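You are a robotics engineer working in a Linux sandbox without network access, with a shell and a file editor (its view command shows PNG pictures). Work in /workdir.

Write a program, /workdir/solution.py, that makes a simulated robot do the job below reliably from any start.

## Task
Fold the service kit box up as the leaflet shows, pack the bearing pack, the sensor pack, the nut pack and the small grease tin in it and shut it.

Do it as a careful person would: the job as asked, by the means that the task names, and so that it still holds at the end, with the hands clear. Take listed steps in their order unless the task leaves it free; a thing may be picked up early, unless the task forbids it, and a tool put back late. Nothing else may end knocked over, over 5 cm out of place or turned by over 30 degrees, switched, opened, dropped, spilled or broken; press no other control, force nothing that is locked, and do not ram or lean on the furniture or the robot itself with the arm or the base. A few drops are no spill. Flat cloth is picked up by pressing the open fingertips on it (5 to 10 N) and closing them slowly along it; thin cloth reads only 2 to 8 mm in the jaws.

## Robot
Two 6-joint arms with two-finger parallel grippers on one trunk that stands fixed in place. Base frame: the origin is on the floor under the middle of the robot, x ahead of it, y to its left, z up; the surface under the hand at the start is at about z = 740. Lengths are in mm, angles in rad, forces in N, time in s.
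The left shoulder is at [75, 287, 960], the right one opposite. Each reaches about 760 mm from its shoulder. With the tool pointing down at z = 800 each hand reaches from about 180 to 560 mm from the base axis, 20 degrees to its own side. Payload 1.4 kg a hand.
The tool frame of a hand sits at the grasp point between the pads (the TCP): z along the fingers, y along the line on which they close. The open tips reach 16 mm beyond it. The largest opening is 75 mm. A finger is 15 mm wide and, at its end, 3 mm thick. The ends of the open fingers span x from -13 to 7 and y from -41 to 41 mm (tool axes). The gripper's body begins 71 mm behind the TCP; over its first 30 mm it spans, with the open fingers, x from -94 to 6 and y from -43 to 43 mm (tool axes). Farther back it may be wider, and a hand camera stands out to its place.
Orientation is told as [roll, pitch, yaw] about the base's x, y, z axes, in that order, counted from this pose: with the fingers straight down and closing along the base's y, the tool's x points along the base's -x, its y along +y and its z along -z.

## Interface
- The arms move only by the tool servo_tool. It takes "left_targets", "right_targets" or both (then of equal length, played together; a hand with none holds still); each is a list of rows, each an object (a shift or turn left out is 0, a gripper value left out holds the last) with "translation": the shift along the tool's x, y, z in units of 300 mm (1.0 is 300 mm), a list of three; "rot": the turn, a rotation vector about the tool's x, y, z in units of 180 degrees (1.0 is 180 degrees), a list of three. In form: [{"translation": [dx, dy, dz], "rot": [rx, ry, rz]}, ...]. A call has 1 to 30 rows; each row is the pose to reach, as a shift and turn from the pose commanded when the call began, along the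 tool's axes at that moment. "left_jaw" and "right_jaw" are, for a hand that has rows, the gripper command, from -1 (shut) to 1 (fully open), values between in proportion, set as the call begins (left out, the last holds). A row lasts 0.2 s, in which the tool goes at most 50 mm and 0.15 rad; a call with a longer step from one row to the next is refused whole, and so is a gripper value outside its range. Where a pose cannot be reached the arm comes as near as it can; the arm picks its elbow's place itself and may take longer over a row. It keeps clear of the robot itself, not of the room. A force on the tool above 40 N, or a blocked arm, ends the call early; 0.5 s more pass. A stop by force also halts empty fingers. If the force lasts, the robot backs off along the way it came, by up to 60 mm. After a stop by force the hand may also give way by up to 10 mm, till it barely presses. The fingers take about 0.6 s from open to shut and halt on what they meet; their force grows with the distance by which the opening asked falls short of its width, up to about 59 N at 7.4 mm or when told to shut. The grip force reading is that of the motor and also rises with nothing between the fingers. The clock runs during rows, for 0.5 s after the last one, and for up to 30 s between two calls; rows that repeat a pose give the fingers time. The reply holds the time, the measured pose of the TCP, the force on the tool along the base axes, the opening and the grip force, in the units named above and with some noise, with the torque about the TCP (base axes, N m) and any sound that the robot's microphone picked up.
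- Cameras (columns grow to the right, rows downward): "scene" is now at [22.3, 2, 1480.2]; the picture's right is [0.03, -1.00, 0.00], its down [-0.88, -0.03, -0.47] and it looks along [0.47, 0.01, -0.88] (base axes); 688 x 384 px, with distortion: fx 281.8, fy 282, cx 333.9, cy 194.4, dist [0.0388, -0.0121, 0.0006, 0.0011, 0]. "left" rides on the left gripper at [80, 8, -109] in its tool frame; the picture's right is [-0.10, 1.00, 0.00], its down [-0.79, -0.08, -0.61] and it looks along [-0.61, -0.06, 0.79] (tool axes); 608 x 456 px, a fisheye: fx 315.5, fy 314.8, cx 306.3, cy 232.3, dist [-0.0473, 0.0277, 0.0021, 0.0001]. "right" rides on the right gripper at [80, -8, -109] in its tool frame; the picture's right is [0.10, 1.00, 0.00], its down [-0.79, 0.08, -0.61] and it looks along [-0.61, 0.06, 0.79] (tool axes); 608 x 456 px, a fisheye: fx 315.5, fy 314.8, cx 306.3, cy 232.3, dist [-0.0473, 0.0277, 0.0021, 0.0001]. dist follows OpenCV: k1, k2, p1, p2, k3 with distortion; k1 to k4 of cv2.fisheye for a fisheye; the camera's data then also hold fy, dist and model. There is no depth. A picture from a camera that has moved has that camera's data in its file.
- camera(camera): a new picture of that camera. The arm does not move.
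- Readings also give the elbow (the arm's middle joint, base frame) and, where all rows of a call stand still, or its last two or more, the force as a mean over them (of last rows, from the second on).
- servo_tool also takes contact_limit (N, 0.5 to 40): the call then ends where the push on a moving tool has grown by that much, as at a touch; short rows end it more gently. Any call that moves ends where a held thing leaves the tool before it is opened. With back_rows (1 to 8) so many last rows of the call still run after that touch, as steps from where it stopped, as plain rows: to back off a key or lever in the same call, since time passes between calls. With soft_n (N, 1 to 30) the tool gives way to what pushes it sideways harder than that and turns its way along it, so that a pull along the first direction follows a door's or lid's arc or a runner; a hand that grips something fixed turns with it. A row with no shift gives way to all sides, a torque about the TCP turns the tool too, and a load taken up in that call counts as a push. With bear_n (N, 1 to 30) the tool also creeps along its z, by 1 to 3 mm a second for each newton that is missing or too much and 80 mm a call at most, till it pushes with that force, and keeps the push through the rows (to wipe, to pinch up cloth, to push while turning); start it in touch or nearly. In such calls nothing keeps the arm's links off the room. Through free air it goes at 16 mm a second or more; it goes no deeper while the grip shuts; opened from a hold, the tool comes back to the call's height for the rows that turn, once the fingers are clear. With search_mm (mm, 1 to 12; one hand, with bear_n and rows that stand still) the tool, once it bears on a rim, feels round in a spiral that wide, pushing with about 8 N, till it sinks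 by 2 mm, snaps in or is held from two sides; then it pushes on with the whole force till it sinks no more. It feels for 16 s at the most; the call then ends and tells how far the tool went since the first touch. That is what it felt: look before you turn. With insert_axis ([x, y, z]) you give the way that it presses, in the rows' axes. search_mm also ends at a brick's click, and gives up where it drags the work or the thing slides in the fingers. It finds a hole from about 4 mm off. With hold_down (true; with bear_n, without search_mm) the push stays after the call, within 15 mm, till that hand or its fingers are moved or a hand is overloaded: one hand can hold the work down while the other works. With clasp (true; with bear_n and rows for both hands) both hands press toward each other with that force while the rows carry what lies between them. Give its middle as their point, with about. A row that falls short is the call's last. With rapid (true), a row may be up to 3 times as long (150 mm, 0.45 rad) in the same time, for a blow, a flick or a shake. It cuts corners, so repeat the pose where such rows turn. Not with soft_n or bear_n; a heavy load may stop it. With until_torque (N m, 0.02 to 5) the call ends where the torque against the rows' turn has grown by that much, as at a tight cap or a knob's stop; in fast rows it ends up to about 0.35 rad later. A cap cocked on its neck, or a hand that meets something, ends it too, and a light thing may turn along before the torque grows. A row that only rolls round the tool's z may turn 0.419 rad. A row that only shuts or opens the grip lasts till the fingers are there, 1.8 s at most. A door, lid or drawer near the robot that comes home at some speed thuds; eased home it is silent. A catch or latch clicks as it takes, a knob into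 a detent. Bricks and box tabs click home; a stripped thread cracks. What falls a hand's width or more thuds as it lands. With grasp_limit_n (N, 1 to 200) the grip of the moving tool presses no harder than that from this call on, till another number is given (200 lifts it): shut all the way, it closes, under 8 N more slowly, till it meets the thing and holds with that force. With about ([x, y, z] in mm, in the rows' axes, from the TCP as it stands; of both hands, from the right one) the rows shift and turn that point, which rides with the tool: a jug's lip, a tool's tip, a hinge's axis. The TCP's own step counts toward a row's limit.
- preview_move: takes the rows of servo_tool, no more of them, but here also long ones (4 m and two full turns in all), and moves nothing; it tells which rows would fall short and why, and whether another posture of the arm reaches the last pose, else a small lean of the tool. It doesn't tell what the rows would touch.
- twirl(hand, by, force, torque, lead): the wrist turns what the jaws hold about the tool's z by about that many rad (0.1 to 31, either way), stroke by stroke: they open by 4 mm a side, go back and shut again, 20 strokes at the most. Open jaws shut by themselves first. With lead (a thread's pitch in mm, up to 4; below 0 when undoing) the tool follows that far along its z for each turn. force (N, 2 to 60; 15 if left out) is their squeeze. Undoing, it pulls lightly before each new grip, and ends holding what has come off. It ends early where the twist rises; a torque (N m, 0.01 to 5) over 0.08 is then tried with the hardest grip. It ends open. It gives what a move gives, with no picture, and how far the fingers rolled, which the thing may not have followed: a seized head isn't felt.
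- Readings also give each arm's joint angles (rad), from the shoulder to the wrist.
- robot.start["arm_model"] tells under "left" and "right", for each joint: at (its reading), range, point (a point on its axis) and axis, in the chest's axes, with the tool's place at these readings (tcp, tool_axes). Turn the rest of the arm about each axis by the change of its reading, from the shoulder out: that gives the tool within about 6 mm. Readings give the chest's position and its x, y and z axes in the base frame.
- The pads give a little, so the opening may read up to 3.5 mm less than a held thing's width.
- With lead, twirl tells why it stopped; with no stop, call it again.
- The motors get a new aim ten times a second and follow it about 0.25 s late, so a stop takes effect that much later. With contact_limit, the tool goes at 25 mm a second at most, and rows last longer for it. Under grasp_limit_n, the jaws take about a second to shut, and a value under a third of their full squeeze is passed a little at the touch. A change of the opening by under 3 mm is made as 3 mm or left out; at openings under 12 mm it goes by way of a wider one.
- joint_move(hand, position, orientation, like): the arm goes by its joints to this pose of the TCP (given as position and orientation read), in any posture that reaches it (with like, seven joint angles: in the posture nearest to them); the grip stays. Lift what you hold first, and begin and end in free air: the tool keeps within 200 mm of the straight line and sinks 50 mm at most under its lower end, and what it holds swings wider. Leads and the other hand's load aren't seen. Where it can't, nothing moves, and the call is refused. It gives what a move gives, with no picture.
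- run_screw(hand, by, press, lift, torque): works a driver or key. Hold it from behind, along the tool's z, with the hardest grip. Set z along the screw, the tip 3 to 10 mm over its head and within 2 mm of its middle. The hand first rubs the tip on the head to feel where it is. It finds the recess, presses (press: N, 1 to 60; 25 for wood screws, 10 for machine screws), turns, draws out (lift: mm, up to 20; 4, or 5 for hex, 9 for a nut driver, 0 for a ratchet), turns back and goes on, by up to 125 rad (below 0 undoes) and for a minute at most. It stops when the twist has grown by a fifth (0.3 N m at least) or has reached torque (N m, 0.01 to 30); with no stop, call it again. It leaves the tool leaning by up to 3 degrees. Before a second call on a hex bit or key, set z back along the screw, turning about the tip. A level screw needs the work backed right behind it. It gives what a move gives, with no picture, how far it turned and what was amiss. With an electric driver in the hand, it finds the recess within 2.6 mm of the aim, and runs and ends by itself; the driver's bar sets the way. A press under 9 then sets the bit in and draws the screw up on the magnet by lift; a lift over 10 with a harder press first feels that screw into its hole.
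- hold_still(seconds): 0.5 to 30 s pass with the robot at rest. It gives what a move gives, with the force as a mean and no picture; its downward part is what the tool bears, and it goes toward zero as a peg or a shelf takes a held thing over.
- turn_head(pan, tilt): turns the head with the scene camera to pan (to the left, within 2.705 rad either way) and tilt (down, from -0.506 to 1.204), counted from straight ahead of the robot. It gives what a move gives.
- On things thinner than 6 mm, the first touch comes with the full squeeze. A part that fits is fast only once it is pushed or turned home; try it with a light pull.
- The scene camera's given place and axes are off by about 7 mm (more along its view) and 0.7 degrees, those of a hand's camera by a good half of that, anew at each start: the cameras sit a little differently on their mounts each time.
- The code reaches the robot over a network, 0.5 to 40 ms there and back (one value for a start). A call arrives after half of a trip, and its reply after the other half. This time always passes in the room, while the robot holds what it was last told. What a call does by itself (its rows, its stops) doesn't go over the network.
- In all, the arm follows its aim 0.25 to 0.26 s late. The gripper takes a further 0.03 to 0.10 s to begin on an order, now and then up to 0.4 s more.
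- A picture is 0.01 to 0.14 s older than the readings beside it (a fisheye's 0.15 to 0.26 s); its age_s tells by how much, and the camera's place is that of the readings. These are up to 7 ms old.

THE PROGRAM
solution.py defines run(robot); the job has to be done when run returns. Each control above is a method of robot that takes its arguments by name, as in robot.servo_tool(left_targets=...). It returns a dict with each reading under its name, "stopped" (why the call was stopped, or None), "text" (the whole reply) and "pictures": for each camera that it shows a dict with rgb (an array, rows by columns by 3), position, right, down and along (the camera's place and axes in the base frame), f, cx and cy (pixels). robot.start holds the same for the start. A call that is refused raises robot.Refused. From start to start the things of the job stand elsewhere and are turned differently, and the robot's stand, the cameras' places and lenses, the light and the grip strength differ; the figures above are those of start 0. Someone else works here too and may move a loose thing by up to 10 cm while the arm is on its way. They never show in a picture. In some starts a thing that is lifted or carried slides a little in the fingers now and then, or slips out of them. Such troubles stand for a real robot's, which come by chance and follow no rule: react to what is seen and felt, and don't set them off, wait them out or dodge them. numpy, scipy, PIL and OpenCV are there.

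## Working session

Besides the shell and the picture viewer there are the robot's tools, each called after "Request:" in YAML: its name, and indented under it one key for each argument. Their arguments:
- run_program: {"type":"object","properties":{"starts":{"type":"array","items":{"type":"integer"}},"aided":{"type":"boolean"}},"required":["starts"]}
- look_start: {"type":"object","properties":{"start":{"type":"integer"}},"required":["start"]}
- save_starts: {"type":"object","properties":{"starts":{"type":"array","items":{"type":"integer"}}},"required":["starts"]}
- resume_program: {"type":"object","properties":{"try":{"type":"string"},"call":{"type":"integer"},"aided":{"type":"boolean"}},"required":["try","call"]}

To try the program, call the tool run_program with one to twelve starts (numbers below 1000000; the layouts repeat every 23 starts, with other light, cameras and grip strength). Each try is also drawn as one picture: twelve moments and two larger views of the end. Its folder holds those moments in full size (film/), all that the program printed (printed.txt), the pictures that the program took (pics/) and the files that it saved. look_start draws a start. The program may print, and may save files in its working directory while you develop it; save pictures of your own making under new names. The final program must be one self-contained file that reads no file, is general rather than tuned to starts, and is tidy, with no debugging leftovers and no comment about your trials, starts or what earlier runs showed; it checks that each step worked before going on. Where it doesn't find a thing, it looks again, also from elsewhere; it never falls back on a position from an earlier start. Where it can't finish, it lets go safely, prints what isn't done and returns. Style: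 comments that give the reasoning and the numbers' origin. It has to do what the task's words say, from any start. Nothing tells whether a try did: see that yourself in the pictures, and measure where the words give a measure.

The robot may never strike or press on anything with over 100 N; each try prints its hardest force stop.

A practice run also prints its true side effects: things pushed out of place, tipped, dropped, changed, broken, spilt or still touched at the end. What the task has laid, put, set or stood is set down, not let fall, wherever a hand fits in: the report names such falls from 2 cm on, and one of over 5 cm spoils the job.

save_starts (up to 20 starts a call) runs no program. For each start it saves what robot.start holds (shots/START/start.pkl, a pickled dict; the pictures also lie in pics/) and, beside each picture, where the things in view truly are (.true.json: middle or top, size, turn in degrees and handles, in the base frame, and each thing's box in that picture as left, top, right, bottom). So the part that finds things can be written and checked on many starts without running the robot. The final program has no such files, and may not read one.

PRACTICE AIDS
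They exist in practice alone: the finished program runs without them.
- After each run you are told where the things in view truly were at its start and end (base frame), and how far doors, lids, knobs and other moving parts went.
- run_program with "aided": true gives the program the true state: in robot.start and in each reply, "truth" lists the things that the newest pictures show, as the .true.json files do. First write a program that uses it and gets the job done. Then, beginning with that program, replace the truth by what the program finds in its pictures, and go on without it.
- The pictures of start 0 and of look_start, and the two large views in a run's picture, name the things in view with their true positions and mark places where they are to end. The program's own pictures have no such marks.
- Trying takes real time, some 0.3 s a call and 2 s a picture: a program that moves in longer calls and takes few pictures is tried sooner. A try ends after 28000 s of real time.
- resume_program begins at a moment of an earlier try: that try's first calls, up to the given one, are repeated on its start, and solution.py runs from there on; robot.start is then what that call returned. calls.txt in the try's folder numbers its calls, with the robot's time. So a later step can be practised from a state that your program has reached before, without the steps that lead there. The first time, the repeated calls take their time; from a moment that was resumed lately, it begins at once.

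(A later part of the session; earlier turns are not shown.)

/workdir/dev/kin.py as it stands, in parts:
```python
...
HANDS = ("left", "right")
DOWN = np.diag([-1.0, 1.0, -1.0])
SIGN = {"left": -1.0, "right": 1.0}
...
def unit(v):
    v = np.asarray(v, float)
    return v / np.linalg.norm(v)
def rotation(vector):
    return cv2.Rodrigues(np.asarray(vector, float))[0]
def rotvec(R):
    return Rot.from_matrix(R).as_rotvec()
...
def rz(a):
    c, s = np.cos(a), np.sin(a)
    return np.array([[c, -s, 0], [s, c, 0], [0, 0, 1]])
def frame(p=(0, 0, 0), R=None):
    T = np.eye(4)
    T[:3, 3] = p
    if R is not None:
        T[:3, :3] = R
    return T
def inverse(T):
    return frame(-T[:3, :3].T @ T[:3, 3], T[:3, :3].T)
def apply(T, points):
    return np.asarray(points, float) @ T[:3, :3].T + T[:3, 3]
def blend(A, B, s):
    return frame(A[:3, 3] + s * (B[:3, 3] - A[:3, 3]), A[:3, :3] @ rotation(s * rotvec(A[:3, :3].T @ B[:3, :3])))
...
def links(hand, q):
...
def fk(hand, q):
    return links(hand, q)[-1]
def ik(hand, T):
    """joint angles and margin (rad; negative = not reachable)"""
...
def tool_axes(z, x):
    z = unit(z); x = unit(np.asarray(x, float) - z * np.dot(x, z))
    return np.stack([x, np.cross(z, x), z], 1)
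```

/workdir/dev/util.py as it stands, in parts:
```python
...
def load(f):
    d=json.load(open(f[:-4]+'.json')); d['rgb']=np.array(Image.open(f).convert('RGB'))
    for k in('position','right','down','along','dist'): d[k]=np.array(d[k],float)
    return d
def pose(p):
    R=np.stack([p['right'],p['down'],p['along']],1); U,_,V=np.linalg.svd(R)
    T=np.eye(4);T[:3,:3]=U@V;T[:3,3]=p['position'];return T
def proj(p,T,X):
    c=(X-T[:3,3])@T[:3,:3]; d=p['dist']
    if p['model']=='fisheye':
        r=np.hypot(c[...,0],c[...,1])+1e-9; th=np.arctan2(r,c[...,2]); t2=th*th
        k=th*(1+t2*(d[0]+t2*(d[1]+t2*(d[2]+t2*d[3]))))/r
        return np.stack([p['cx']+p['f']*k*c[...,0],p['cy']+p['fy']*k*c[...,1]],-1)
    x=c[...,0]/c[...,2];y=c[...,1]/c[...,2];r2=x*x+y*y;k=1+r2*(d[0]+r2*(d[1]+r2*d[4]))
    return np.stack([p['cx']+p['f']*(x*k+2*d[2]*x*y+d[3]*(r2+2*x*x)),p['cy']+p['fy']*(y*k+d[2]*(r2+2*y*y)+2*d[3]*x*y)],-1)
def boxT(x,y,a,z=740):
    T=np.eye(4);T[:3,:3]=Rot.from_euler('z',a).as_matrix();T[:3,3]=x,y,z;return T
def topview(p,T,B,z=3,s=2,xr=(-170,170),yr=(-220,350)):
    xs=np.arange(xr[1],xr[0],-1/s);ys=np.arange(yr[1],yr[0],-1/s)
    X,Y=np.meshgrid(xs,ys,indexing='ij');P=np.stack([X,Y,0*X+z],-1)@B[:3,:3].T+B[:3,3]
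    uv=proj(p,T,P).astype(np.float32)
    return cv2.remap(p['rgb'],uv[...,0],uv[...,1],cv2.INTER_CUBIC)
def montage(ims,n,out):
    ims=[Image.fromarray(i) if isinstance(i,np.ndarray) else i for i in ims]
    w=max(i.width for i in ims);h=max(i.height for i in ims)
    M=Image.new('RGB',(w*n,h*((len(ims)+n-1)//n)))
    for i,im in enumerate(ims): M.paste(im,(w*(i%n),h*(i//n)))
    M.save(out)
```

View /workdir/pics/m1.png

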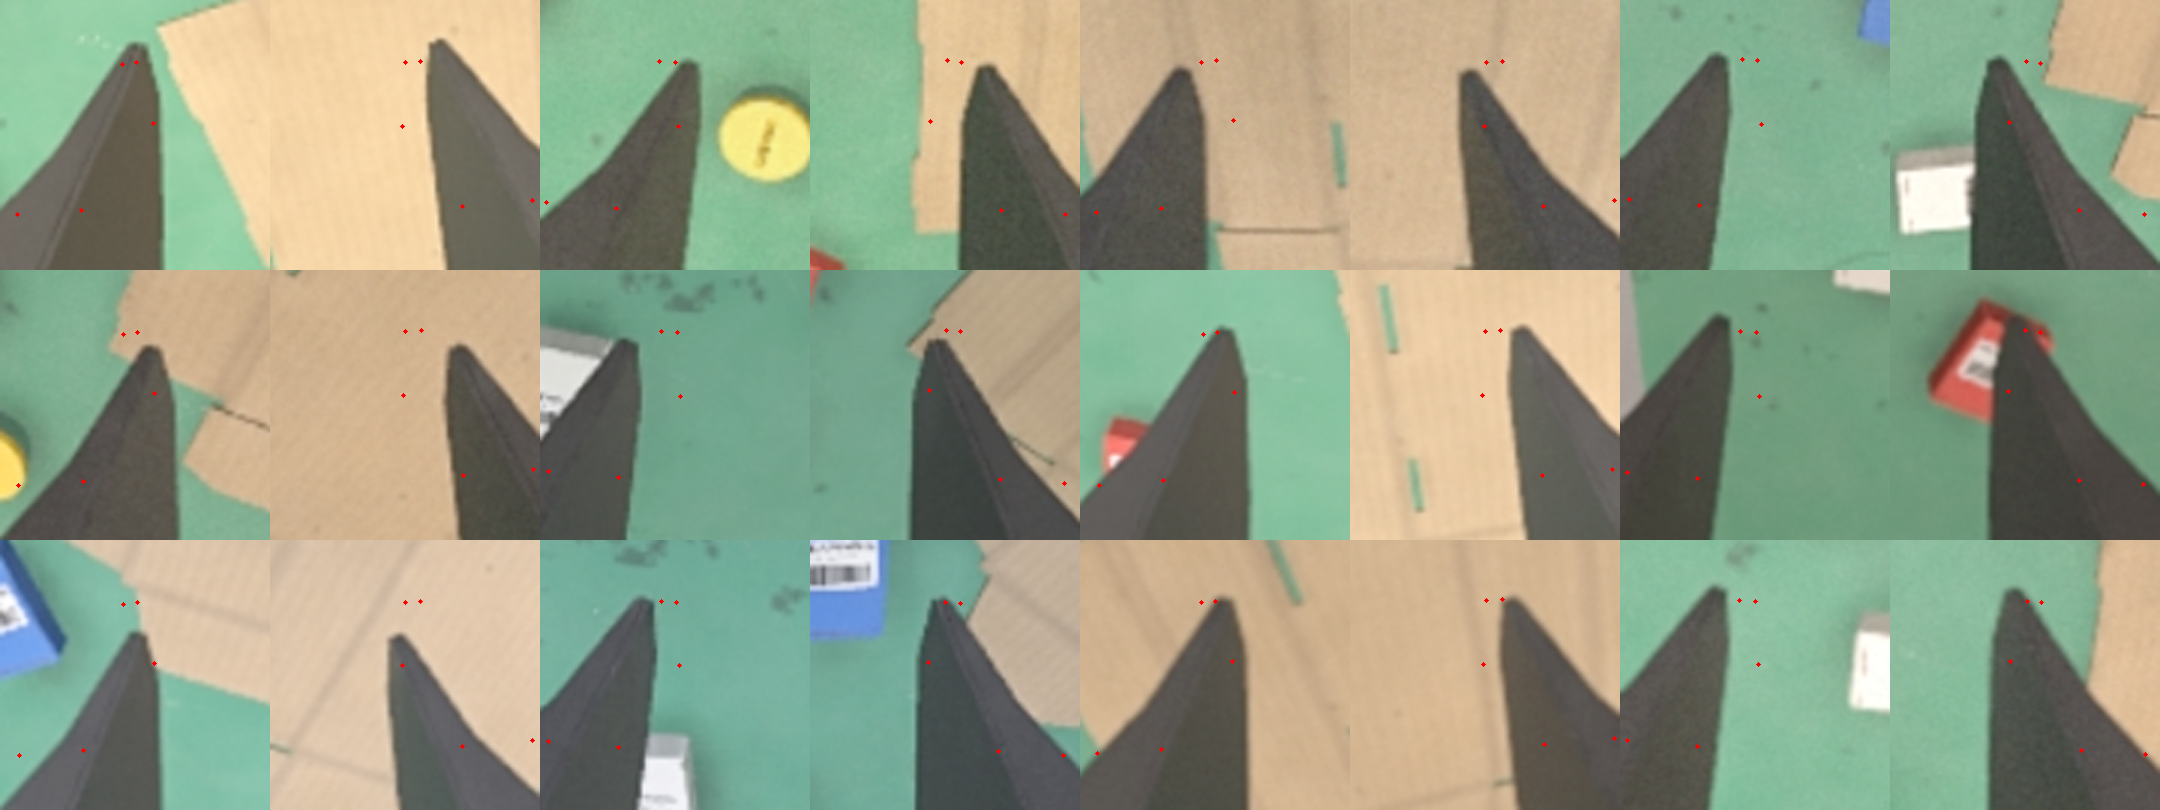

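```bash
cd /workdir/dev; cat > tips.py <<'E'
from util import *
from kin import *
from scipy.optimize import least_squares
from scipy.ndimage import map_coordinates
def samp(im,uv,o=1): return map_coordinates(im,[uv[...,1],uv[...,0]],order=o,mode='nearest')
ZK=np.array([16,0,-15,-30,-45.])
def model(par,g=37.5):
    t=par[:5];xs=par[5:9];P=[];Tn=[]
    for sg in(-1,1):
        poly=[(6,g+t[i],ZK[i]) for i in range(4,-1,-1)]+[(6,g,16)]+[(xs[i],g,ZK[i]) for i in range(4)]
        poly=np.array(poly)*[1,sg,1]
        for k,(a,b) in enumerate(zip(poly[:-1],poly[1:])):
            for s in (np.linspace(.1,.9,5) if k!=4 else [.4,.45,.5,.55,.6]): P.append(a+s*(b-a));Tn.append(unit(b-a)*sg)
    return np.array(P),np.array(Tn)
def mount(x): return frame(x[:3],rotation(x[3:]/200))
par=np.array([2.3,5.5,9,15,22,-6,-16,-27,-38.])
D=[]
for s in range(26):
  d=pickle.load(open(f'../shots/{s}/start.pkl','rb'))
  for h in HANDS:
    p=d['pictures'][h];W=frame(d[h+'_position'],Rot.from_euler('xyz',d[h+'_orientation']).as_matrix()@DOWN)
    D.append(dict(p=p,M=inverse(W)@pose(p),g=cv2.GaussianBlur(p['rgb'].max(2).astype(np.float32),(0,0),.7),x=np.zeros(6),h=h))
def geo(d,par):
    P,Tn=model(par);C=d['M']@mount(d['x']);uv=proj(d['p'],C,P);t=proj(d['p'],C,P+Tn*.1)-uv;t/=np.linalg.norm(t,axis=1)[:,None]
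    return uv,np.c_[-t[:,1],t[:,0]]
for d in D:
    uv,n=geo(d,par);g=np.log(d['g']+10);best=-1e9
    sh=np.stack(np.meshgrid(np.arange(-24,25,2),np.arange(-24,25,2)),-1).reshape(-1,1,2)
    for k in(.95,1,1.05):
        u=(uv-uv.mean(0))*k+uv.mean(0);sc=(samp(g,u+sh+3*n)-samp(g,u+sh-3*n)).mean(1)
        if sc.max()>best: best=sc.max();tg=u+sh[sc.argmax()]
    d['x']=least_squares(lambda x:np.r_[(proj(d['p'],d['M']@mount(x),model(par)[0])-tg).ravel()/5,x/[3,3,3,1,1,1]],np.zeros(6)).x
for it in range(8):
    A=[];b=[]
    for d in D:
        uv,n=geo(d,par);s=np.arange(-5,5.01,.1);G=np.gradient(samp(d['g'],uv[:,None]+s[None,:,None]*n[:,None],3),axis=1);tg=uv+s[G.argmax(1)][:,None]*n
        f=lambda x,par:np.r_[((proj(d['p'],d['M']@mount(x),model(par)[0])-tg)*n).sum(1),x/[3,3,3,1,1,1]*1.0]
        r=least_squares(f,d['x'],args=(par,),loss='soft_l1',f_scale=.7);d['x']=r.x;r0=f(r.x,par);w=1/np.sqrt(1+(r0/.7)**2);d['e']=np.median(abs(r0))
        Jx=np.stack([(f(r.x+e*1e-3,par)-r0)/1e-3 for e in np.eye(6)],1)*w[:,None];Jp=np.stack([(f(r.x,par+e*1e-3)-r0)/1e-3 for e in np.eye(9)],1)*w[:,None]
        A.append(Jp-Jx@np.linalg.lstsq(Jx,Jp,rcond=None)[0]);b.append(r0*w)
    par-=np.linalg.lstsq(np.vstack(A),np.concatenate(b),rcond=None)[0]
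    print(par,np.median([d['e'] for d in D]),max(d['e'] for d in D))
for h in HANDS:
    X=np.array([d['x'] for d in D if d['h']==h]);print(h,X.mean(0),X.std(0));np.set_printoptions(precision=4);print(np.mean([d['M'] for d in D if d['h']==h],0))
print(D[2]['x'],D[3]['x'])
E
python3 tips.py
```

```text
[  2.74   5.39   8.92  15.42  21.6   -5.22 -18.72 -28.27 -38.37] 0.41332133258625037 0.5602319290090774
[  2.76   5.36   8.84  15.42  21.53  -5.22 -18.98 -28.45 -38.44] 0.18426026291139544 0.2502959800146816
[  2.74   5.32   8.8   15.36  21.48  -5.28 -19.03 -28.53 -38.49] 0.1684058685584046 0.23421182854881162
[  2.74   5.31   8.79  15.35  21.46  -5.29 -19.05 -28.55 -38.5 ] 0.17221792998800306 0.2382608460263288
[  2.73   5.31   8.78  15.34  21.46  -5.29 -19.05 -28.55 -38.5 ] 0.18840951263134992 0.2289065302141185
[  2.73   5.3    8.78  15.34  21.45  -5.3  -19.06 -28.55 -38.51] 0.19459332082130032 0.2264719542570476
[  2.73   5.31   8.77  15.33  21.45  -5.29 -19.06 -28.56 -38.5 ] 0.1955405391727037 0.2500496950818044
[  2.73   5.3    8.77  15.33  21.44  -5.3  -19.06 -28.55 -38.51] 0.1971111645861573 0.2197717923144215
left [ 0.09 -0.55  1.31  0.42 -0.23 -0.11] [2.3  2.22 5.28 0.7  0.39 0.72]
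[[  -0.0977   -0.7872   -0.6089   79.7619]
 [   0.9952   -0.0774   -0.0595    8.1272]
 [  -0.0003   -0.6118    0.791  -109.1285]
 [   0.        0.        0.        1.    ]]
right [-0.2227 -0.0926 -0.0847  0.4833  0.5568 -0.0087] [2.701  1.6457 4.519  0.7451 0.5541 0.8174]
[[   0.0975   -0.7871   -0.6091   80.1367]
 [   0.9952    0.0768    0.06     -7.4208]
 [  -0.0004   -0.612     0.7908 -108.583 ]
 [   0.        0.        0.        1.    ]]
[ 4.7903 -1.3919 -0.0039 -0.2204 -0.4408 -0.9   ] [ 5.2462  1.1971 -1.9064  0.098   0.6469 -1.0886]
```

```bash
cd /workdir/dev; cat > rig.py <<'E'
import pickle
np.set_printoptions(precision=1,suppress=True,linewidth=170)
MOUNT={'left':frame((79.8,8.1,-109.1),Rot.from_matrix([[-.0977,-.7872,-.6089],[.9952,-.0774,-.0595],[0,-.6118,.791]]).as_matrix()),
       'right':frame((80.1,-7.4,-108.6),Rot.from_matrix([[.0975,-.7871,-.6091],[.9952,.0768,.06],[0,-.612,.7908]]).as_matrix())}
def small(x): return frame(x[:3],rotation(np.asarray(x[3:6])/200))
def gravity(hand,q):
    L=links(hand,q);t=np.zeros(6);mom=np.zeros(3);tot=0
    for j,c,m,ax in((5,(70,0,0),.9,L[5][:3,0]*SIGN[hand]),(4,(0,0,0),0,-L[4][:3,2]*SIGN[hand]),(3,(40,0,0),.5,L[3][:3,1]),(2,(120,0,50),1.,L[2][:3,1]),(1,(0,0,130),1.2,L[1][:3,1])):
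        mom=mom+m*apply(L[j],c);tot+=m;a=mom-tot*L[j][:3,3]
        t[j]=9.81e-3*(ax[1]*a[0]-ax[0]*a[1])
    return t
def true_pose(hand,q,x):
    S=frame((60,-300*SIGN[hand],960))
    return S@small(x[12:18])@inverse(S)@fk(hand,q+(x[:6]+gravity(hand,q)*x[6:12])/100)
FRICTION=np.array([.004,.009,.008,.006,.004,.006])
def pose_of(r,h): return frame(r[h+'_position'],Rot.from_euler('xyz',r[h+'_orientation']).as_matrix()@DOWN)
class Rig:
    def __init__(s,robot,cal):
        s.robot=robot;s.cal=cal;s.r=robot.start;s.cmd={h:pose_of(s.r,h) for h in HANDS};s.truth={};s.note(s.r);s.log=[]
        s.aim={h:s.pose(h) for h in HANDS}
    def note(s,r):
        if 'left_position' in r: s.r=r
        for t in r.get('truth',[]): s.truth[t['name'].replace('service kit box ','')]=t
    def q(s,h): return ik(h,pose_of(s.r,h))[0]
    def pose(s,h): return true_pose(h,s.q(h),s.cal[h])
    def joints_for(s,h,T):
        W=T
        for i in range(4):
            q,m=ik(h,W);W=W@inverse(true_pose(h,q,s.cal[h]))@T
        return ik(h,W)
    def move(s,speed=100,hold=1,jaws={},joint=False,**kw):
        paths={h:kw.pop(h) for h in HANDS if h in kw}
        paths={h:[s.aim[h]]+(list(p) if isinstance(p,list) else [p]) for h,p in paths.items()}
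        n=max(len(p) for p in paths.values());Q={h:[] for h in paths}
        for h,p in paths.items():
            p+= [p[-1]]*(n-len(p))
            m=min(s.joints_for(h,T)[1] for T in p[1:])
            if m<0.02: print('MARGIN',h,m,s.joints_for(h,p[-1])[0].round(2).tolist())
        for i in range(n-1):
            k=1
            for h,p in paths.items():
                a,b=p[i],p[i+1];ang=np.linalg.norm(rotvec(a[:3,:3].T@b[:3,:3]))
                if joint: ang=max(ang,abs(s.joints_for(h,a)[0]-s.joints_for(h,b)[0]).sum()*.8)
                k=max(k,int(np.ceil(max(np.linalg.norm(a[:3,3]-b[:3,3])/(speed*.2),ang/min(.12,speed*.002)))))
            for h,p in paths.items():
                qa,qb=s.joints_for(h,p[i])[0],s.joints_for(h,p[i+1])[0]
                Q[h]+=[qa+(qb-qa)*(j+1)/k if joint else s.joints_for(h,blend(p[i],p[i+1],(j+1)/k))[0] for j in range(k)]
        P={}
        for h in paths:
            prev=s.joints_for(h,s.aim[h])[0];f=np.clip(ik(h,s.cmd[h])[0]-prev,-FRICTION,FRICTION);P[h]=[]
            for q in Q[h]+[Q[h][-1]]*hold:
                f=np.clip(f+(q-prev)*3,-FRICTION,FRICTION);prev=q;P[h].append(fk(h,q+f))
            s.aim[h]=paths[h][-1]
        for h,w in jaws.items(): kw[h+'_jaw']=w/37.5-1
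        for i in range(0,len(P[h]),30):
            for h in P:
                I=inverse(s.cmd[h]);kw[h+'_targets']=[dict(translation=list((I@p)[:3,3]/300),rot=list(rotvec((I@p)[:3,:3])/np.pi)) for p in P[h][i:i+30]]
                s.cmd[h]=P[h][i:i+30][-1]
            r=s.robot.servo_tool(**kw);s.note(r)
            odd=[f'{k}: {r[k]}' for k in r if 'reach' in k]
            if r['stopped'] or odd:
                print('STOP',r['stopped'],odd)
                for h in P: s.cmd[h]=pose_of(r,h);s.aim[h]=s.pose(h)
                break
        return r
    def cam(s,c):
        r=s.robot.camera(camera=c);s.note(r);s.log.append((c,s.r,r['pictures'][c],dict(s.truth)));return r['pictures'][c]
    def box(s):
        t=s.truth['service kit box'];return frame((*t['centre'][:2],740),rz(np.radians(t['yaw'])))
    def show(s,tag,B,hands=HANDS):
        t=s.truth['service kit box'];o=f"{tag} t={s.r['time_s']} box {t['centre']} {t['yaw']} {t['tilt']} | "+' '.join(f"{''.join(w[0] for w in k.split())}={v['now']:.0f}" for k,v in s.truth.items() if abs(v.get('now',0))>.4)
        for h in hands:
            T=inverse(B)@s.pose(h);o+=f" | {h[0]} tip {apply(T,(0,0,16))} lag {B[:3,:3].T@(s.aim[h]-s.pose(h))[:3,3]} F {B[:3,:3].T@s.r[h+'_contact_force']} w {s.r[h+'_opening']}"
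        print(o)
def at(B,p,z,x,off=(0,0,16)):
    R=tool_axes(z,x);return B@frame(np.asarray(p,float)-R@off,R)
E
cat > fit3.py <<'E'
exec(open('kin.py').read());exec(open('rig.py').read())
from scipy.optimize import least_squares
out=pickle.load(open('cal1.pkl','rb'));cal={}
for hand,m in(('left',[4.79,-1.39,0,-.22,-.44,-.9]),('right',[5.25,1.2,-1.9,.1,.65,-1.09])):
    D=[(ik(h,pose_of(r,h))[0],C) for h,r,C,e,n in out if h==hand]
    def res(x):
        R=[]
        for q,C in D:
            F=true_pose(hand,q,x);G=C@inverse(MOUNT[hand]@small(m+x[18:24]));R.append(np.r_[(F-G)[:3,3],rotvec(F[:3,:3]@G[:3,:3].T)*200])
        return np.r_[np.ravel(R),x*np.r_[[.2]*6,[.5]*6,[.1]*6,[2]*6]]
    r=least_squares(res,np.zeros(24));print(r.fun[:-24].reshape(-1,6).std(0),r.x);cal[hand]=r.x[:18].round(3).tolist()
open('cal_s1.py','w').write('CAL={h:np.array(v) for h,v in %r.items()}\n'%cal)
E
python3 fit3.py
cat > exp.py <<'E'
def run(robot):
    g=Rig(robot,CAL);B=frame((389,69,740),rz(np.radians(-2.7)))
    zl=(0,-.5,-1);xl=(-1,0,0)
    zr=(0.3,0.5,-1);xr=(0,-1,0)
    g.move(left=at(B,(10,50,60),zl,xl),right=at(B,(-155,-30,60),zr,xr),jaws=dict(left=0,right=0),joint=True,speed=150)
    g.cam('scene');g.show('above',B)
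    for z in (20,10,6,3,0,-5,-10,-15):
        g.move(left=at(B,(10,50,z),zl,xl),right=at(B,(-152,-30,max(z,0)),zr,xr),speed=50);g.show(f'z{z}',B)
    g.cam('right')
    for x in (-146,-142,-138,-134):
        g.move(right=at(B,(x,-30,0),zr,xr),speed=30);g.show(f'x{x}',B,['right'])
    for a in (10,20,30,45,60,75,90,105,120):
        t=np.radians(a);R=43 
        g.move(right=at(B,(-91.5-R*np.cos(t),-30,R*np.sin(t)),zr,xr),speed=30);g.show(f'a{a}',B,['right'])
        if a in(30,90): g.cam('scene')
    g.move(right=at(B,(-130,-30,45),zr,xr),speed=30);g.cam('scene');g.show('back',B)
    g.note(robot.hold_still(seconds=10));g.show('wait',B)
E
cat kin.py rig.py cal_s1.py exp.py > ../solution.py
```

```text
[1.2 1.  0.9 0.6 1.1 1.1] [ 0.2 -2.5  2.  -0.7  0.4  4.9 -0.   0.2  0.3  1.2  1.5  0.   6.   2.3 -1.9 -0.7 -3.2 -0.3  0.2 -0.4 -0.3 -0.9  0.1 -0.1]
[1.3 0.9 0.6 0.6 0.7 0.7] [ 0.4  1.3 -0.1  7.8  0.1  0.6 -0.   0.1 -0.2  1.3  0.8  0.  18.  -1.7 -1.5 -0.7 -3.7  0.9  0.2 -0.8 -0.5 -0.4 -0.2 -0.3]
```

Request:
run_program:
  starts: [1]
  aided: true

```text
start 1: the program ran to its end; ended at 40 s after 29 calls; force stops 0; side effects: kit box is still touched; picture: runs/008_start1/film.png
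truly, at the start (base frame, mm): service kit box middle [389.0, 69.0, 741.0], turned -3.0 degrees; bearing pack middle [422.0, -259.0, 749.0], turned 171.0 degrees; service kit box inside top [389.0, 71.0, 743.0], turned -3.0 degrees; sensor pack middle [522.0, -142.0, 749.0], turned 13.0 degrees; nut pack middle [259.0, -225.0, 749.0], turned 166.0 degrees; small grease tin middle [281.0, -153.0, 749.0], turned -7.0 degrees; service kit box left side middle [272.0, 75.0, 741.0], turned to 0.0 degrees (shut 90.0, open 0.0); service kit box left front ear middle [267.0, -28.0, 741.0], turned to -0.0 degrees (shut 90.0, open 0.0); service kit box left back ear middle [277.0, 176.0, 741.0], turned to 0.0 degrees (shut 90.0, open 0.0); service kit box front wall middle [384.0, -33.0, 741.0], turned to -0.0 degrees (shut 90.0, open 0.0); service kit box wall top middle [383.0, -62.0, 741.0], turned to -0.0 degrees (shut 90.0, open 0.0); service kit box back wall middle [394.0, 171.0, 741.0], turned to -0.0 degrees (shut 90.0, open 0.0); service kit box inner wall middle [382.0, -90.0, 741.0], turned to -0.0 degrees (shut 90.0, open 0.0); service kit box left lid wing middle [292.0, 276.0, 741.0], turned to 0.0 degrees (shut 90.0, open 0.0); service kit box right side middle [506.0, 64.0, 741.0], turned to 0.0 degrees (shut 90.0, open 0.0); service kit box right front ear middle [501.0, -39.0, 741.0], turned to -0.0 degrees (shut 90.0, open 0.0)
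truly, at the end (base frame, mm): service kit box middle [389.0, 68.0, 741.0], turned -3.0 degrees; bearing pack middle [422.0, -259.0, 749.0], turned 171.0 degrees; service kit box inside top [389.0, 70.0, 743.0], turned -3.0 degrees; sensor pack middle [522.0, -142.0, 749.0], turned 13.0 degrees; nut pack middle [259.0, -225.0, 749.0], turned 166.0 degrees; small grease tin middle [281.0, -153.0, 749.0], turned -7.0 degrees; service kit box back wall middle [394.0, 170.0, 741.0], turned to 0.0 degrees (shut 90.0, open 0.0); service kit box left side middle [272.0, 74.0, 741.0], turned to 0.0 degrees (shut 90.0, open 0.0); service kit box left front ear middle [268.0, -29.0, 742.0], turned to 0.0 degrees (shut 90.0, open 0.0); service kit box right back ear middle [511.0, 164.0, 742.0], turned to 0.0 degrees (shut 90.0, open 0.0); service kit box right side middle [506.0, 63.0, 741.0], turned to 0.0 degrees (shut 90.0, open 0.0); service kit box left back ear middle [277.0, 175.0, 742.0], turned to 0.0 degrees (shut 90.0, open 0.0); service kit box lid middle [399.0, 267.0, 742.0], turned to -0.0 degrees (shut 90.0, open 0.0); service kit box front wall middle [385.0, -34.0, 742.0], turned to -0.0 degrees (shut 90.0, open 0.0); service kit box wall top middle [383.0, -63.0, 742.0], turned to -0.0 degrees (shut 90.0, open 0.0); service kit box right lid wing middle [505.0, 265.0, 741.0], turned to 0.0 degrees (shut 90.0, open 0.0)
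truly, parts that move: service kit box left side turns from 90 (shut) to 0 (open) degrees: 0 at the start, 0 to 0 on the way, 0 at the end; service kit box left front ear turns from 90 (shut) to 0 (open) degrees: -0 at the start, -0 to -0 on the way, 0 at the end; service kit box left back ear turns from 90 (shut) to 0 (open) degrees: 0 at the start, 0 to 0 on the way, 0 at the end; service kit box front wall turns from 90 (shut) to 0 (open) degrees: -0 at the start, -0 to -0 on the way, -0 at the end; service kit box wall top turns from 90 (shut) to 0 (open) degrees: -0 at the start, -0 to -0 on the way, -0 at the end; service kit box back wall turns from 90 (shut) to 0 (open) degrees: -0 at the start, -0 to -0 on the way, 0 at the end; service kit box inner wall turns from 90 (shut) to 0 (open) degrees: -0 at the start, -0 to -0 on the way, 0 at the end; service kit box left lid wing turns from 90 (shut) to 0 (open) degrees: 0 at the start, 0 to 0 on the way, 0 at the end
0 | r tip [-145.7  -40.6   30.6] lag [0. 0. 0.] F [ 0.  -0.5 -0.1] w 0.0
STOP None ["right hand out of reach, approached as far as the arm can: row 1 (row 1: the arm would meet the robot's body; short by 9.0 mm and 0.017 rad)"]
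x-146 t=13.2 box [389.0, 69.0, 741.0] -3.0 0 |  | r tip [-145.7  -40.6   30.6] lag [0. 0. 0.] F [ 0.4 -0.1  0.4] w 0.0
STOP None ["right hand out of reach, approached as far as the arm can: row 1 (row 1: the arm would meet the robot's body; short by 10.0 mm and 0.017 rad)"]
x-142 t=13.9 box [389.0, 69.0, 741.0] -3.0 0 |  | r tip [-145.7  -40.6   30.6] lag [0. 0. 0.] F [-1.1  0.2  0.2] w 0.0
STOP None ["right hand out of reach, approached as far as the arm can: row 2 (row 2: the arm would meet the robot's body; short by 5.0 mm and 0.0 rad)"]
x-138 t=14.8 box [389.0, 69.0, 741.0] -3.0 0 |  | r tip [-145.4  -42.5   20.4] lag [0. 0. 0.] F [-0.7 -1.5  1.4] w 0.0
x-134 t=16.6 box [389.0, 69.0, 741.0] -3.0 0 |  | r tip [-135.5  -34.1    5. ] lag [ 1.5  3.9 -5.1] F [-3.1 -4.9  7.9] w 0.0
a10 t=17.7 box [389.0, 69.0, 741.0] -3.0 0 |  | r tip [-134.7  -32.4    7. ] lag [0.8 2.3 0.4] F [ 0.1 -0.3 -0.5] w 0.0
a20 t=18.8 box [389.0, 69.0, 741.0] -3.0 0 |  | r tip [-130.9  -29.7   14.7] lag [-1.1 -0.3 -0. ] F [ 0.6  0.6 -0.8] w 0.0
a30 t=19.9 box [389.0, 69.0, 741.0] -3.0 0 |  | r tip [-127.3  -28.6   21.4] lag [-1.5 -1.3  0.1] F [ 0.2 -0.4 -1. ] w 0.0
a45 t=21.1 box [389.0, 69.0, 741.0] -3.0 0 |  | r tip [-120.5  -29.1   30. ] lag [-1.5 -0.9  0.4] F [-0.2 -0.1  0.3] w 0.0
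a60 t=22.2 box [389.0, 69.0, 741.0] -3.0 0 |  | r tip [-111.6  -29.8   36.9] lag [-1.4 -0.2  0.4] F [ 0.4  0.3 -0.1] w 0.0
a75 t=23.3 box [389.0, 69.0, 741.0] -3.0 0 |  | r tip [-101.2  -28.7   42.8] lag [-1.4 -1.2 -1.2] F [ 0.1  0.2 -0.7] w 0.0
a90 t=24.4 box [389.0, 69.0, 741.0] -3.0 0 |  | r tip [-90.7 -30.7  41.3] lag [-0.8  0.7  1.7] F [-0.9 -0.3  0.6] w 0.0
a105 t=25.5 box [389.0, 69.0, 741.0] -3.0 0 |  | r tip [-79.8 -29.8  39.4] lag [-0.6 -0.2  2.1] F [0.3 0.  0.3] w 0.0
a120 t=26.6 box [389.0, 69.0, 741.0] -3.0 0 |  | r tip [-67.5 -27.4  36.9] lag [-2.5 -2.5  0.4] F [ 0.9  1.2 -0.2] w 0.0
back t=29.6 box [389.0, 69.0, 741.0] -3.0 0 |  | l tip [ 5.7 49.2  2.4] lag [-0.1  0.3 -0. ] F [-1.7  5.1 11.9] w 0.0 | r tip [-130.   -33.4   42. ] lag [-0.1  3.4  3. ] F [ 0.6 -0.4  0. ] w 0.0
wait t=40.1 box [389.0, 68.0, 741.0] -3.0 0 |  | l tip [ 5.7 49.1  2.5] lag [-0.1  0.4 -0.1] F [-2.   3.7 12.1] w 0.0 | r tip [-130.   -33.4   42.1] lag [-0.1  3.4  2.9] F [0.2 1.7 0.1] w 0.0
```

```bash
cd /workdir; head -30 runs/008_start1/printed.txt | cut -c1-250
```

```text
STOP None ["right hand out of reach, approached as far as the arm can: row 25 (row 25: the arm would meet the robot's body; short by 17.0 mm and 0.07 rad)"]
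above t=5.7 box [389.0, 69.0, 741.0] -3.0 0 |  | l tip [ 3.5 46.6 63.1] lag [0. 0. 0.] F [ 1.8 -0.6 -1.4] w 0.0 | r tip [-129.9  -48.    66.8] lag [0. 0. 0.] F [-0.3 -0.7  0.5] w 0.0
STOP None ["right hand out of reach, approached as far as the arm can: row 5 (row 5: the arm would meet the robot's body; short by 12.0 mm and 0.035 rad)"]
z20 t=7.2 box [389.0, 69.0, 741.0] -3.0 0 |  | l tip [ 6.8 50.9 21.9] lag [0. 0. 0.] F [-2.1  0.2  0.9] w 0.0 | r tip [-145.   -39.8   31.9] lag [0. 0. 0.] F [ 0.6 -0.2 -0.1] w 0.0
STOP None ["right hand out of reach, approached as far as the arm can: row 1 (row 1: the arm would meet the robot's body; short by 12.0 mm and 0.017 rad)"]
z10 t=8.0 box [389.0, 69.0, 741.0] -3.0 0 |  | l tip [ 4.4 50.1 13. ] lag [0. 0. 0.] F [-2.7  0.3  0.5] w 0.0 | r tip [-145.7  -40.6   30.6] lag [0. 0. 0.] F [ 0.3  0.2 -0.8] w 0.0
STOP None ["right hand out of reach, approached as far as the arm can: row 1 (row 1: the arm would meet the robot's body; short by 14.0 mm and 0.017 rad)"]
z6 t=8.8 box [389.0, 69.0, 741.0] -3.0 0 |  | l tip [ 6.6 51.2  9.1] lag [0. 0. 0.] F [ 0.5 -0.2  0.8] w 0.0 | r tip [-145.7  -40.6   30.6] lag [0. 0. 0.] F [ 0.8 -0.4 -0.4] w 0.0
STOP None ["right hand out of reach, approached as far as the arm can: row 1 (row 1: the arm would meet the robot's body; short by 12.0 mm and 0.017 rad)"]
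z3 t=9.5 box [389.0, 69.0, 741.0] -3.0 0 |  | l tip [ 5.8 49.9  4.9] lag [0. 0. 0.] F [ 1.  -1.   0.9] w 0.0 | r tip [-145.7  -40.6   30.6] lag [0. 0. 0.] F [0.6 0.  1.2] w 0.0
STOP None ["right hand out of reach, approached as far as the arm can: row 1 (row 1: the arm would meet the robot's body; short by 13.0 mm and 0.017 rad)"]
z0 t=10.2 box [389.0, 69.0, 741.0] -3.0 0 |  | l tip [ 5.9 51.4  4.1] lag [0. 0. 0.] F [-1.9  0.5  3.4] w 0.0 | r tip [-145.7  -40.6   30.6] lag [0. 0. 0.] F [ 0.5  0.1 -0.4] w 0.0
STOP None ["right hand out of reach, approached as far as the arm can: row 1 (row 1: the arm would meet the robot's body; short by 13.0 mm and 0.017 rad)"]
z-5 t=10.9 box [389.0, 69.0, 741.0] -3.0 0 |  | l tip [ 6.2 50.6  3.8] lag [0. 0. 0.] F [-2.3  1.4  6.2] w 0.0 | r tip [-145.7  -40.6   30.6] lag [0. 0. 0.] F [0.4 0.5 0.1] w 0.0
STOP None ["right hand out of reach, approached as far as the arm can: row 1 (row 1: the arm would meet the robot's body; short by 13.0 mm and 0.017 rad)"]
z-10 t=11.7 box [389.0, 69.0, 741.0] -3.0 0 |  | l tip [ 5.5 49.6  3.1] lag [0. 0. 0.] F [-1.1  1.8  9.5] w 0.0 | r tip [-145.7  -40.6   30.6] lag [0. 0. 0.] F [0.3 0.1 0.7] w 0.0
STOP None ["right hand out of reach, approached as far as the arm can: row 1 (row 1: the arm would meet the robot's body; short by 12.0 mm and 0.017 rad)"]
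z-15 t=12.5 box [389.0, 69.0, 741.0] -3.0 0 |  | l tip [ 5.6 49.6  2.4] lag [0. 0. 0.] F [-2.6  5.  12.5] w 0.0 | r tip [-145.7  -40.6   30.6] lag [0. 0. 0.] F [ 0.  -0.5 -0.1] w 0.0
STOP None ["right hand out of reach, approached as far as the arm can: row 1 (row 1: the arm would meet the robot's body; short by 9.0 mm and 0.017 rad)"]
x-146 t=13.2 box [389.0, 69.0, 741.0] -3.0 0 |  | r tip [-145.7  -40.6   30.6] lag [0. 0. 0.] F [ 0.4 -0.1  0.4] w 0.0
STOP None ["right hand out of reach, approached as far as the arm can: row 1 (row 1: the arm would meet the robot's body; short by 10.0 mm and 0.017 rad)"]
x-142 t=13.9 box [389.0, 69.0, 741.0] -3.0 0 |  | r tip [-145.7  -40.6   30.6] lag [0. 0. 0.] F [-1.1  0.2  0.2] w 0.0
STOP None ["right hand out of reach, approached as far as the arm can: row 2 (row 2: the arm would meet the robot's body; short by 5.0 mm and 0.0 rad)"]
x-138 t=14.8 box [389.0, 69.0, 741.0] -3.0 0 |  | r tip [-145.4  -42.5   20.4] lag [0. 0. 0.] F [-0.7 -1.5  1.4] w 0.0
x-134 t=16.6 box [389.0, 69.0, 741.0] -3.0 0 |  | r tip [-135.5  -34.1    5. ] lag [ 1.5  3.9 -5.1] F [-3.1 -4.9  7.9] w 0.0
a10 t=17.7 box [389.0, 69.0, 741.0] -3.0 0 |  | r tip [-134.7  -32.4    7. ] lag [0.8 2.3 0.4] F [ 0.1 -0.3 -0.5] w 0.0
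a20 t=18.8 box [389.0, 69.0, 741.0] -3.0 0 |  | r tip [-130.9  -29.7   14.7] lag [-1.1 -0.3 -0. ] F [ 0.6  0.6 -0.8] w 0.0
a30 t=19.9 box [389.0, 69.0, 741.0] -3.0 0 |  | r tip [-127.3  -28.6   21.4] lag [-1.5 -1.3  0.1] F [ 0.2 -0.4 -1. ] w 0.0
a45 t=21.1 box [389.0, 69.0, 741.0] -3.0 0 |  | r tip [-120.5  -29.1   30. ] lag [-1.5 -0.9  0.4] F [-0.2 -0.1  0.3] w 0.0
a60 t=22.2 box [389.0, 69.0, 741.0] -3.0 0 |  | r tip [-111.6  -29.8   36.9] lag [-1.4 -0.2  0.4] F [ 0.4  0.3 -0.1] w 0.0
```

View /workdir/runs/008_start1/film/07_24s.png

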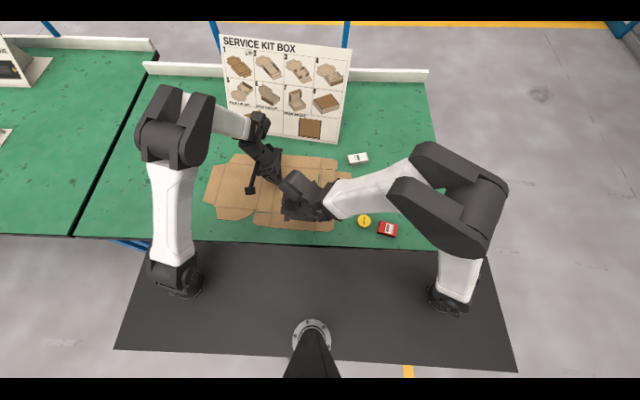

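```bash
cd /workdir; ls runs/008_start1/film runs/008_start1/pics | tr '\n' ' '
```

```text
runs/008_start1/film: 00_0s.png 01_6s.png 02_6s.png 03_11s.png 04_17s.png 05_20s.png 06_20s.png 07_24s.png 08_30s.png 09_30s.png 10_40s.png 11_40s.png  runs/008_start1/pics: 000_left.json 000_left.png 000_right.json 000_right.png 000_scene.json 000_scene.png 003_scene.json 003_scene.png 013_right.json 013_right.png 022_scene.json 022_scene.png 027_scene.json 027_scene.png 032_scene.json 032_scene.png 
```

```bash
cd /workdir/dev; python3 -c "
from util import *
ims=[]
for s in range(23):
    p=load(f'../shots/{s}/pics/000_scene.png');k=0.33
    im=topview(p,pose(p),boxT(0,0,0),z=0,s=k,xr=(100,950),yr=(-600,700)).copy()
    for x in range(200,950,100): im[int((950-x)*k),::4]=(255,255,0)
    for y in range(-500,700,100): im[::4,int((700-y)*k)]=(255,255,0) if y else (255,0,0)
    cv2.putText(im,str(s),(5,20),0,.7,(255,0,0),2);ims.append(im)
montage(ims,4,'../pics/m1.png')
"
```

```text
(no output)
```

View /workdir/pics/m1.png

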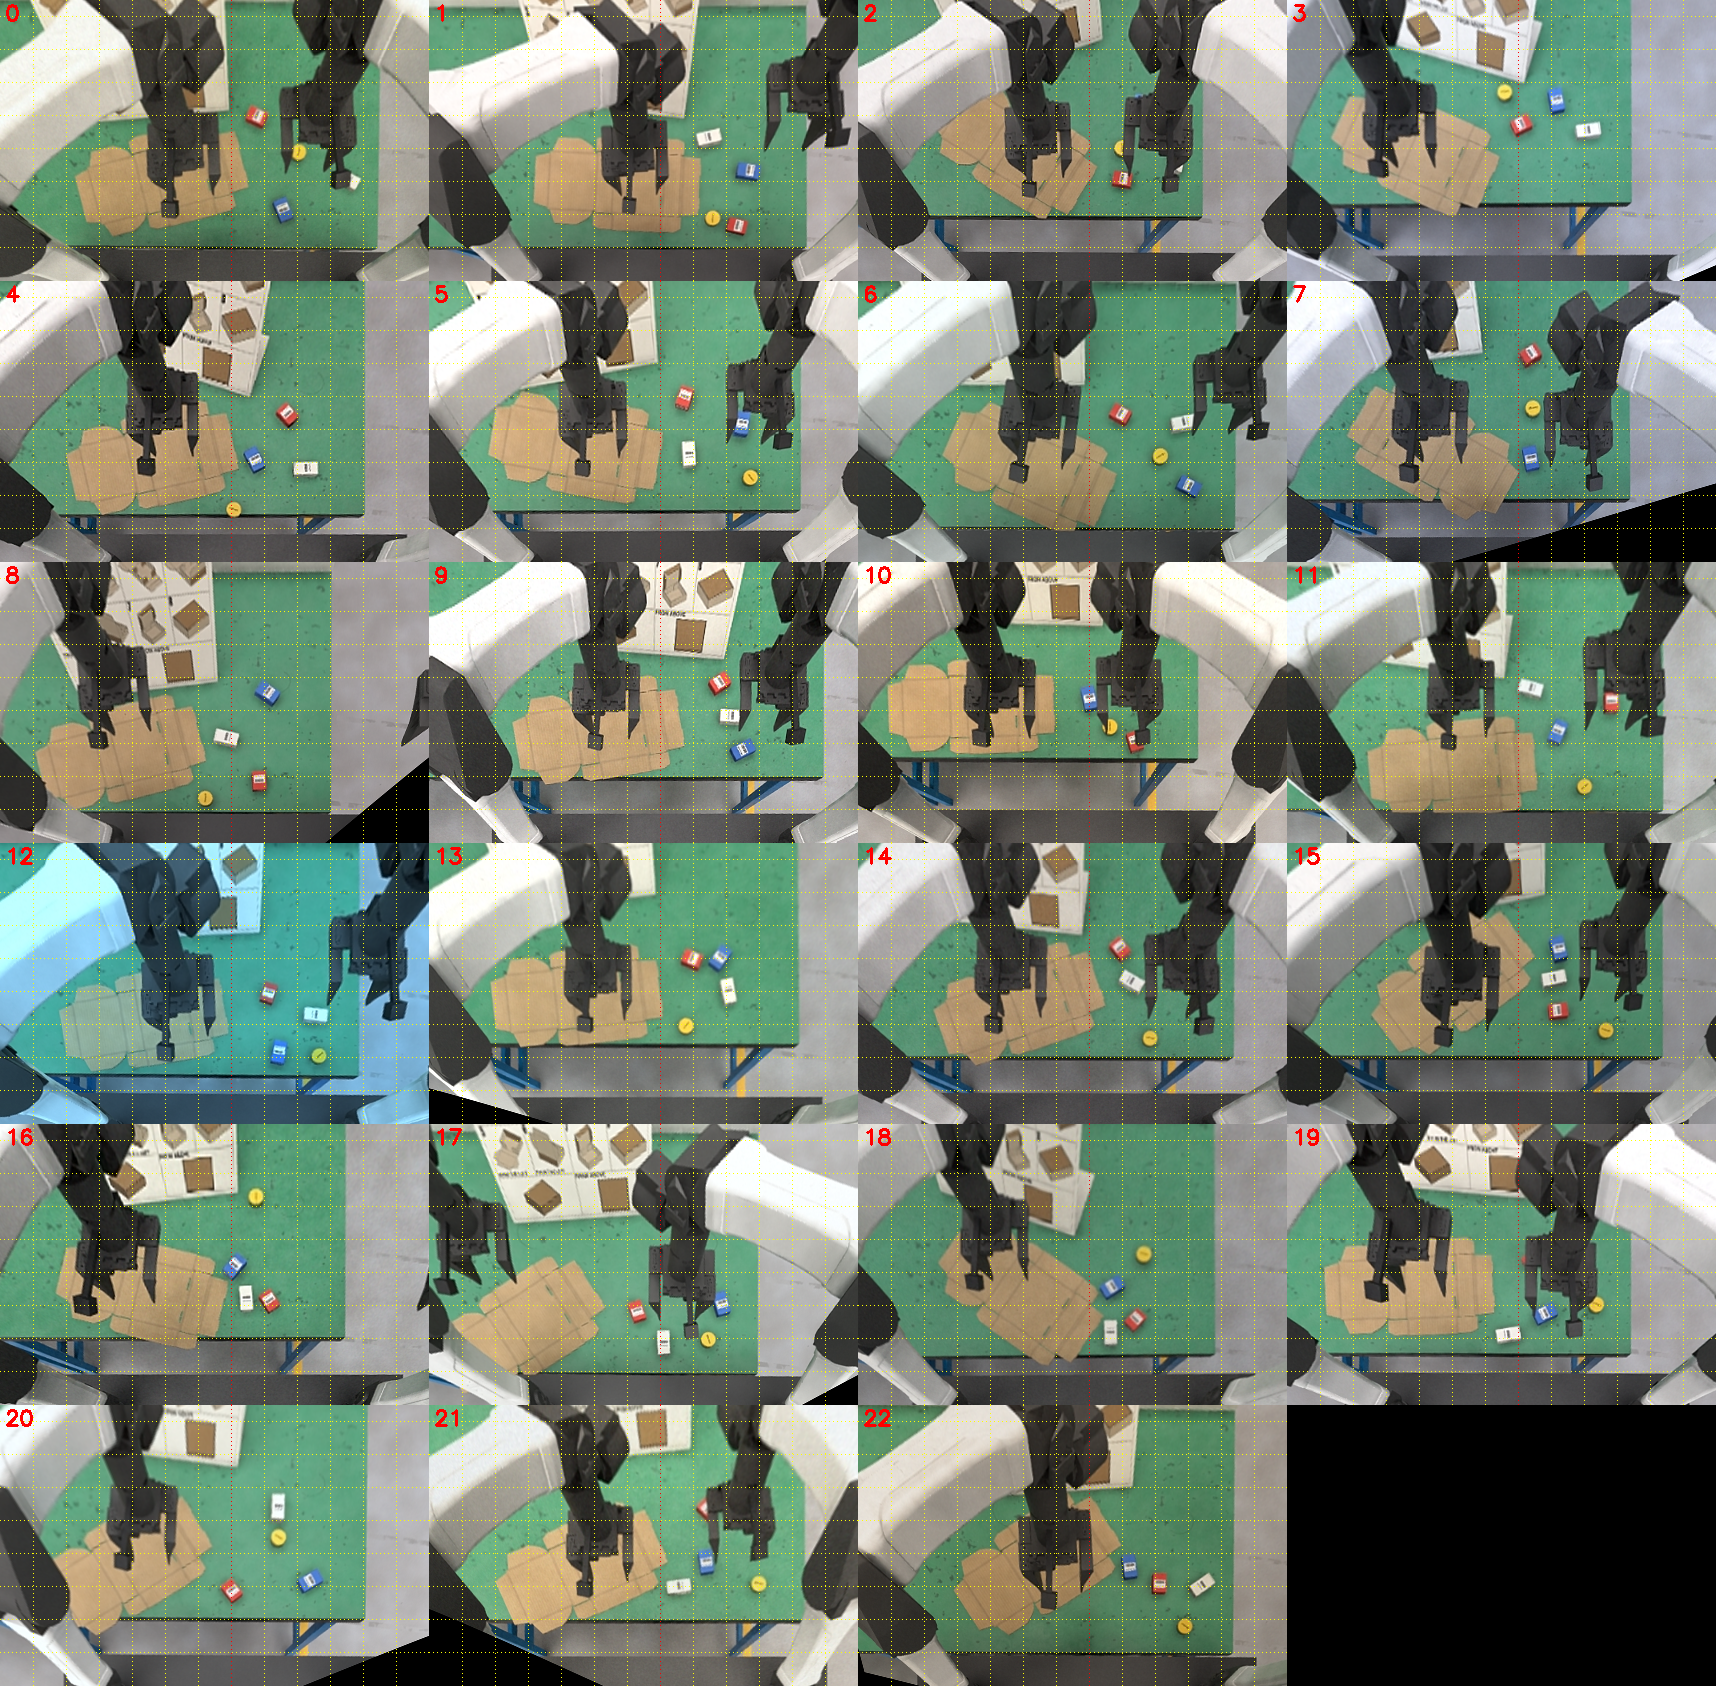

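```bash
cd /workdir/dev; cat > exp.py <<'E'
def run(robot):
    g=Rig(robot,CAL);B=frame((389,69,740),rz(np.radians(-2.7)))
    zl=(0.2,-.5,-1);xl=(0,1,0)
    zr=(0.0,0.3,-1);xr=(0,-1,0)
    g.move(left=at(B,(30,60,60),zl,xl),right=at(B,(-152,-50,60),zr,xr),jaws=dict(left=0,right=0),joint=True,speed=150)
    g.cam('scene');g.show('above',B)
    for z in (20,6,0,-12):
        g.move(left=at(B,(30,60,z),zl,xl),right=at(B,(-152,-50,max(z,0)),zr,xr),speed=50);g.show(f'z{z}',B)
    g.cam('right')
    for x in (-146,-142,-138,-134):
        g.move(right=at(B,(x,-50,0),zr,xr),speed=30);g.show(f'x{x}',B,['right'])
    for a in (10,20,30,45,60,75,90,105,120):
        t=np.radians(a);R=43 
        g.move(right=at(B,(-91.5-R*np.cos(t),-50,R*np.sin(t)),zr,xr),speed=30);g.show(f'a{a}',B,['right'])
        if a in(30,90): g.cam('right')
    g.move(right=at(B,(-130,-50,45),zr,xr),speed=30);g.cam('right');g.show('back',B)
    g.note(robot.hold_still(seconds=10));g.show('wait',B)
E
cat kin.py rig.py cal_s1.py exp.py > ../solution.py
```

```text
(no output)
```

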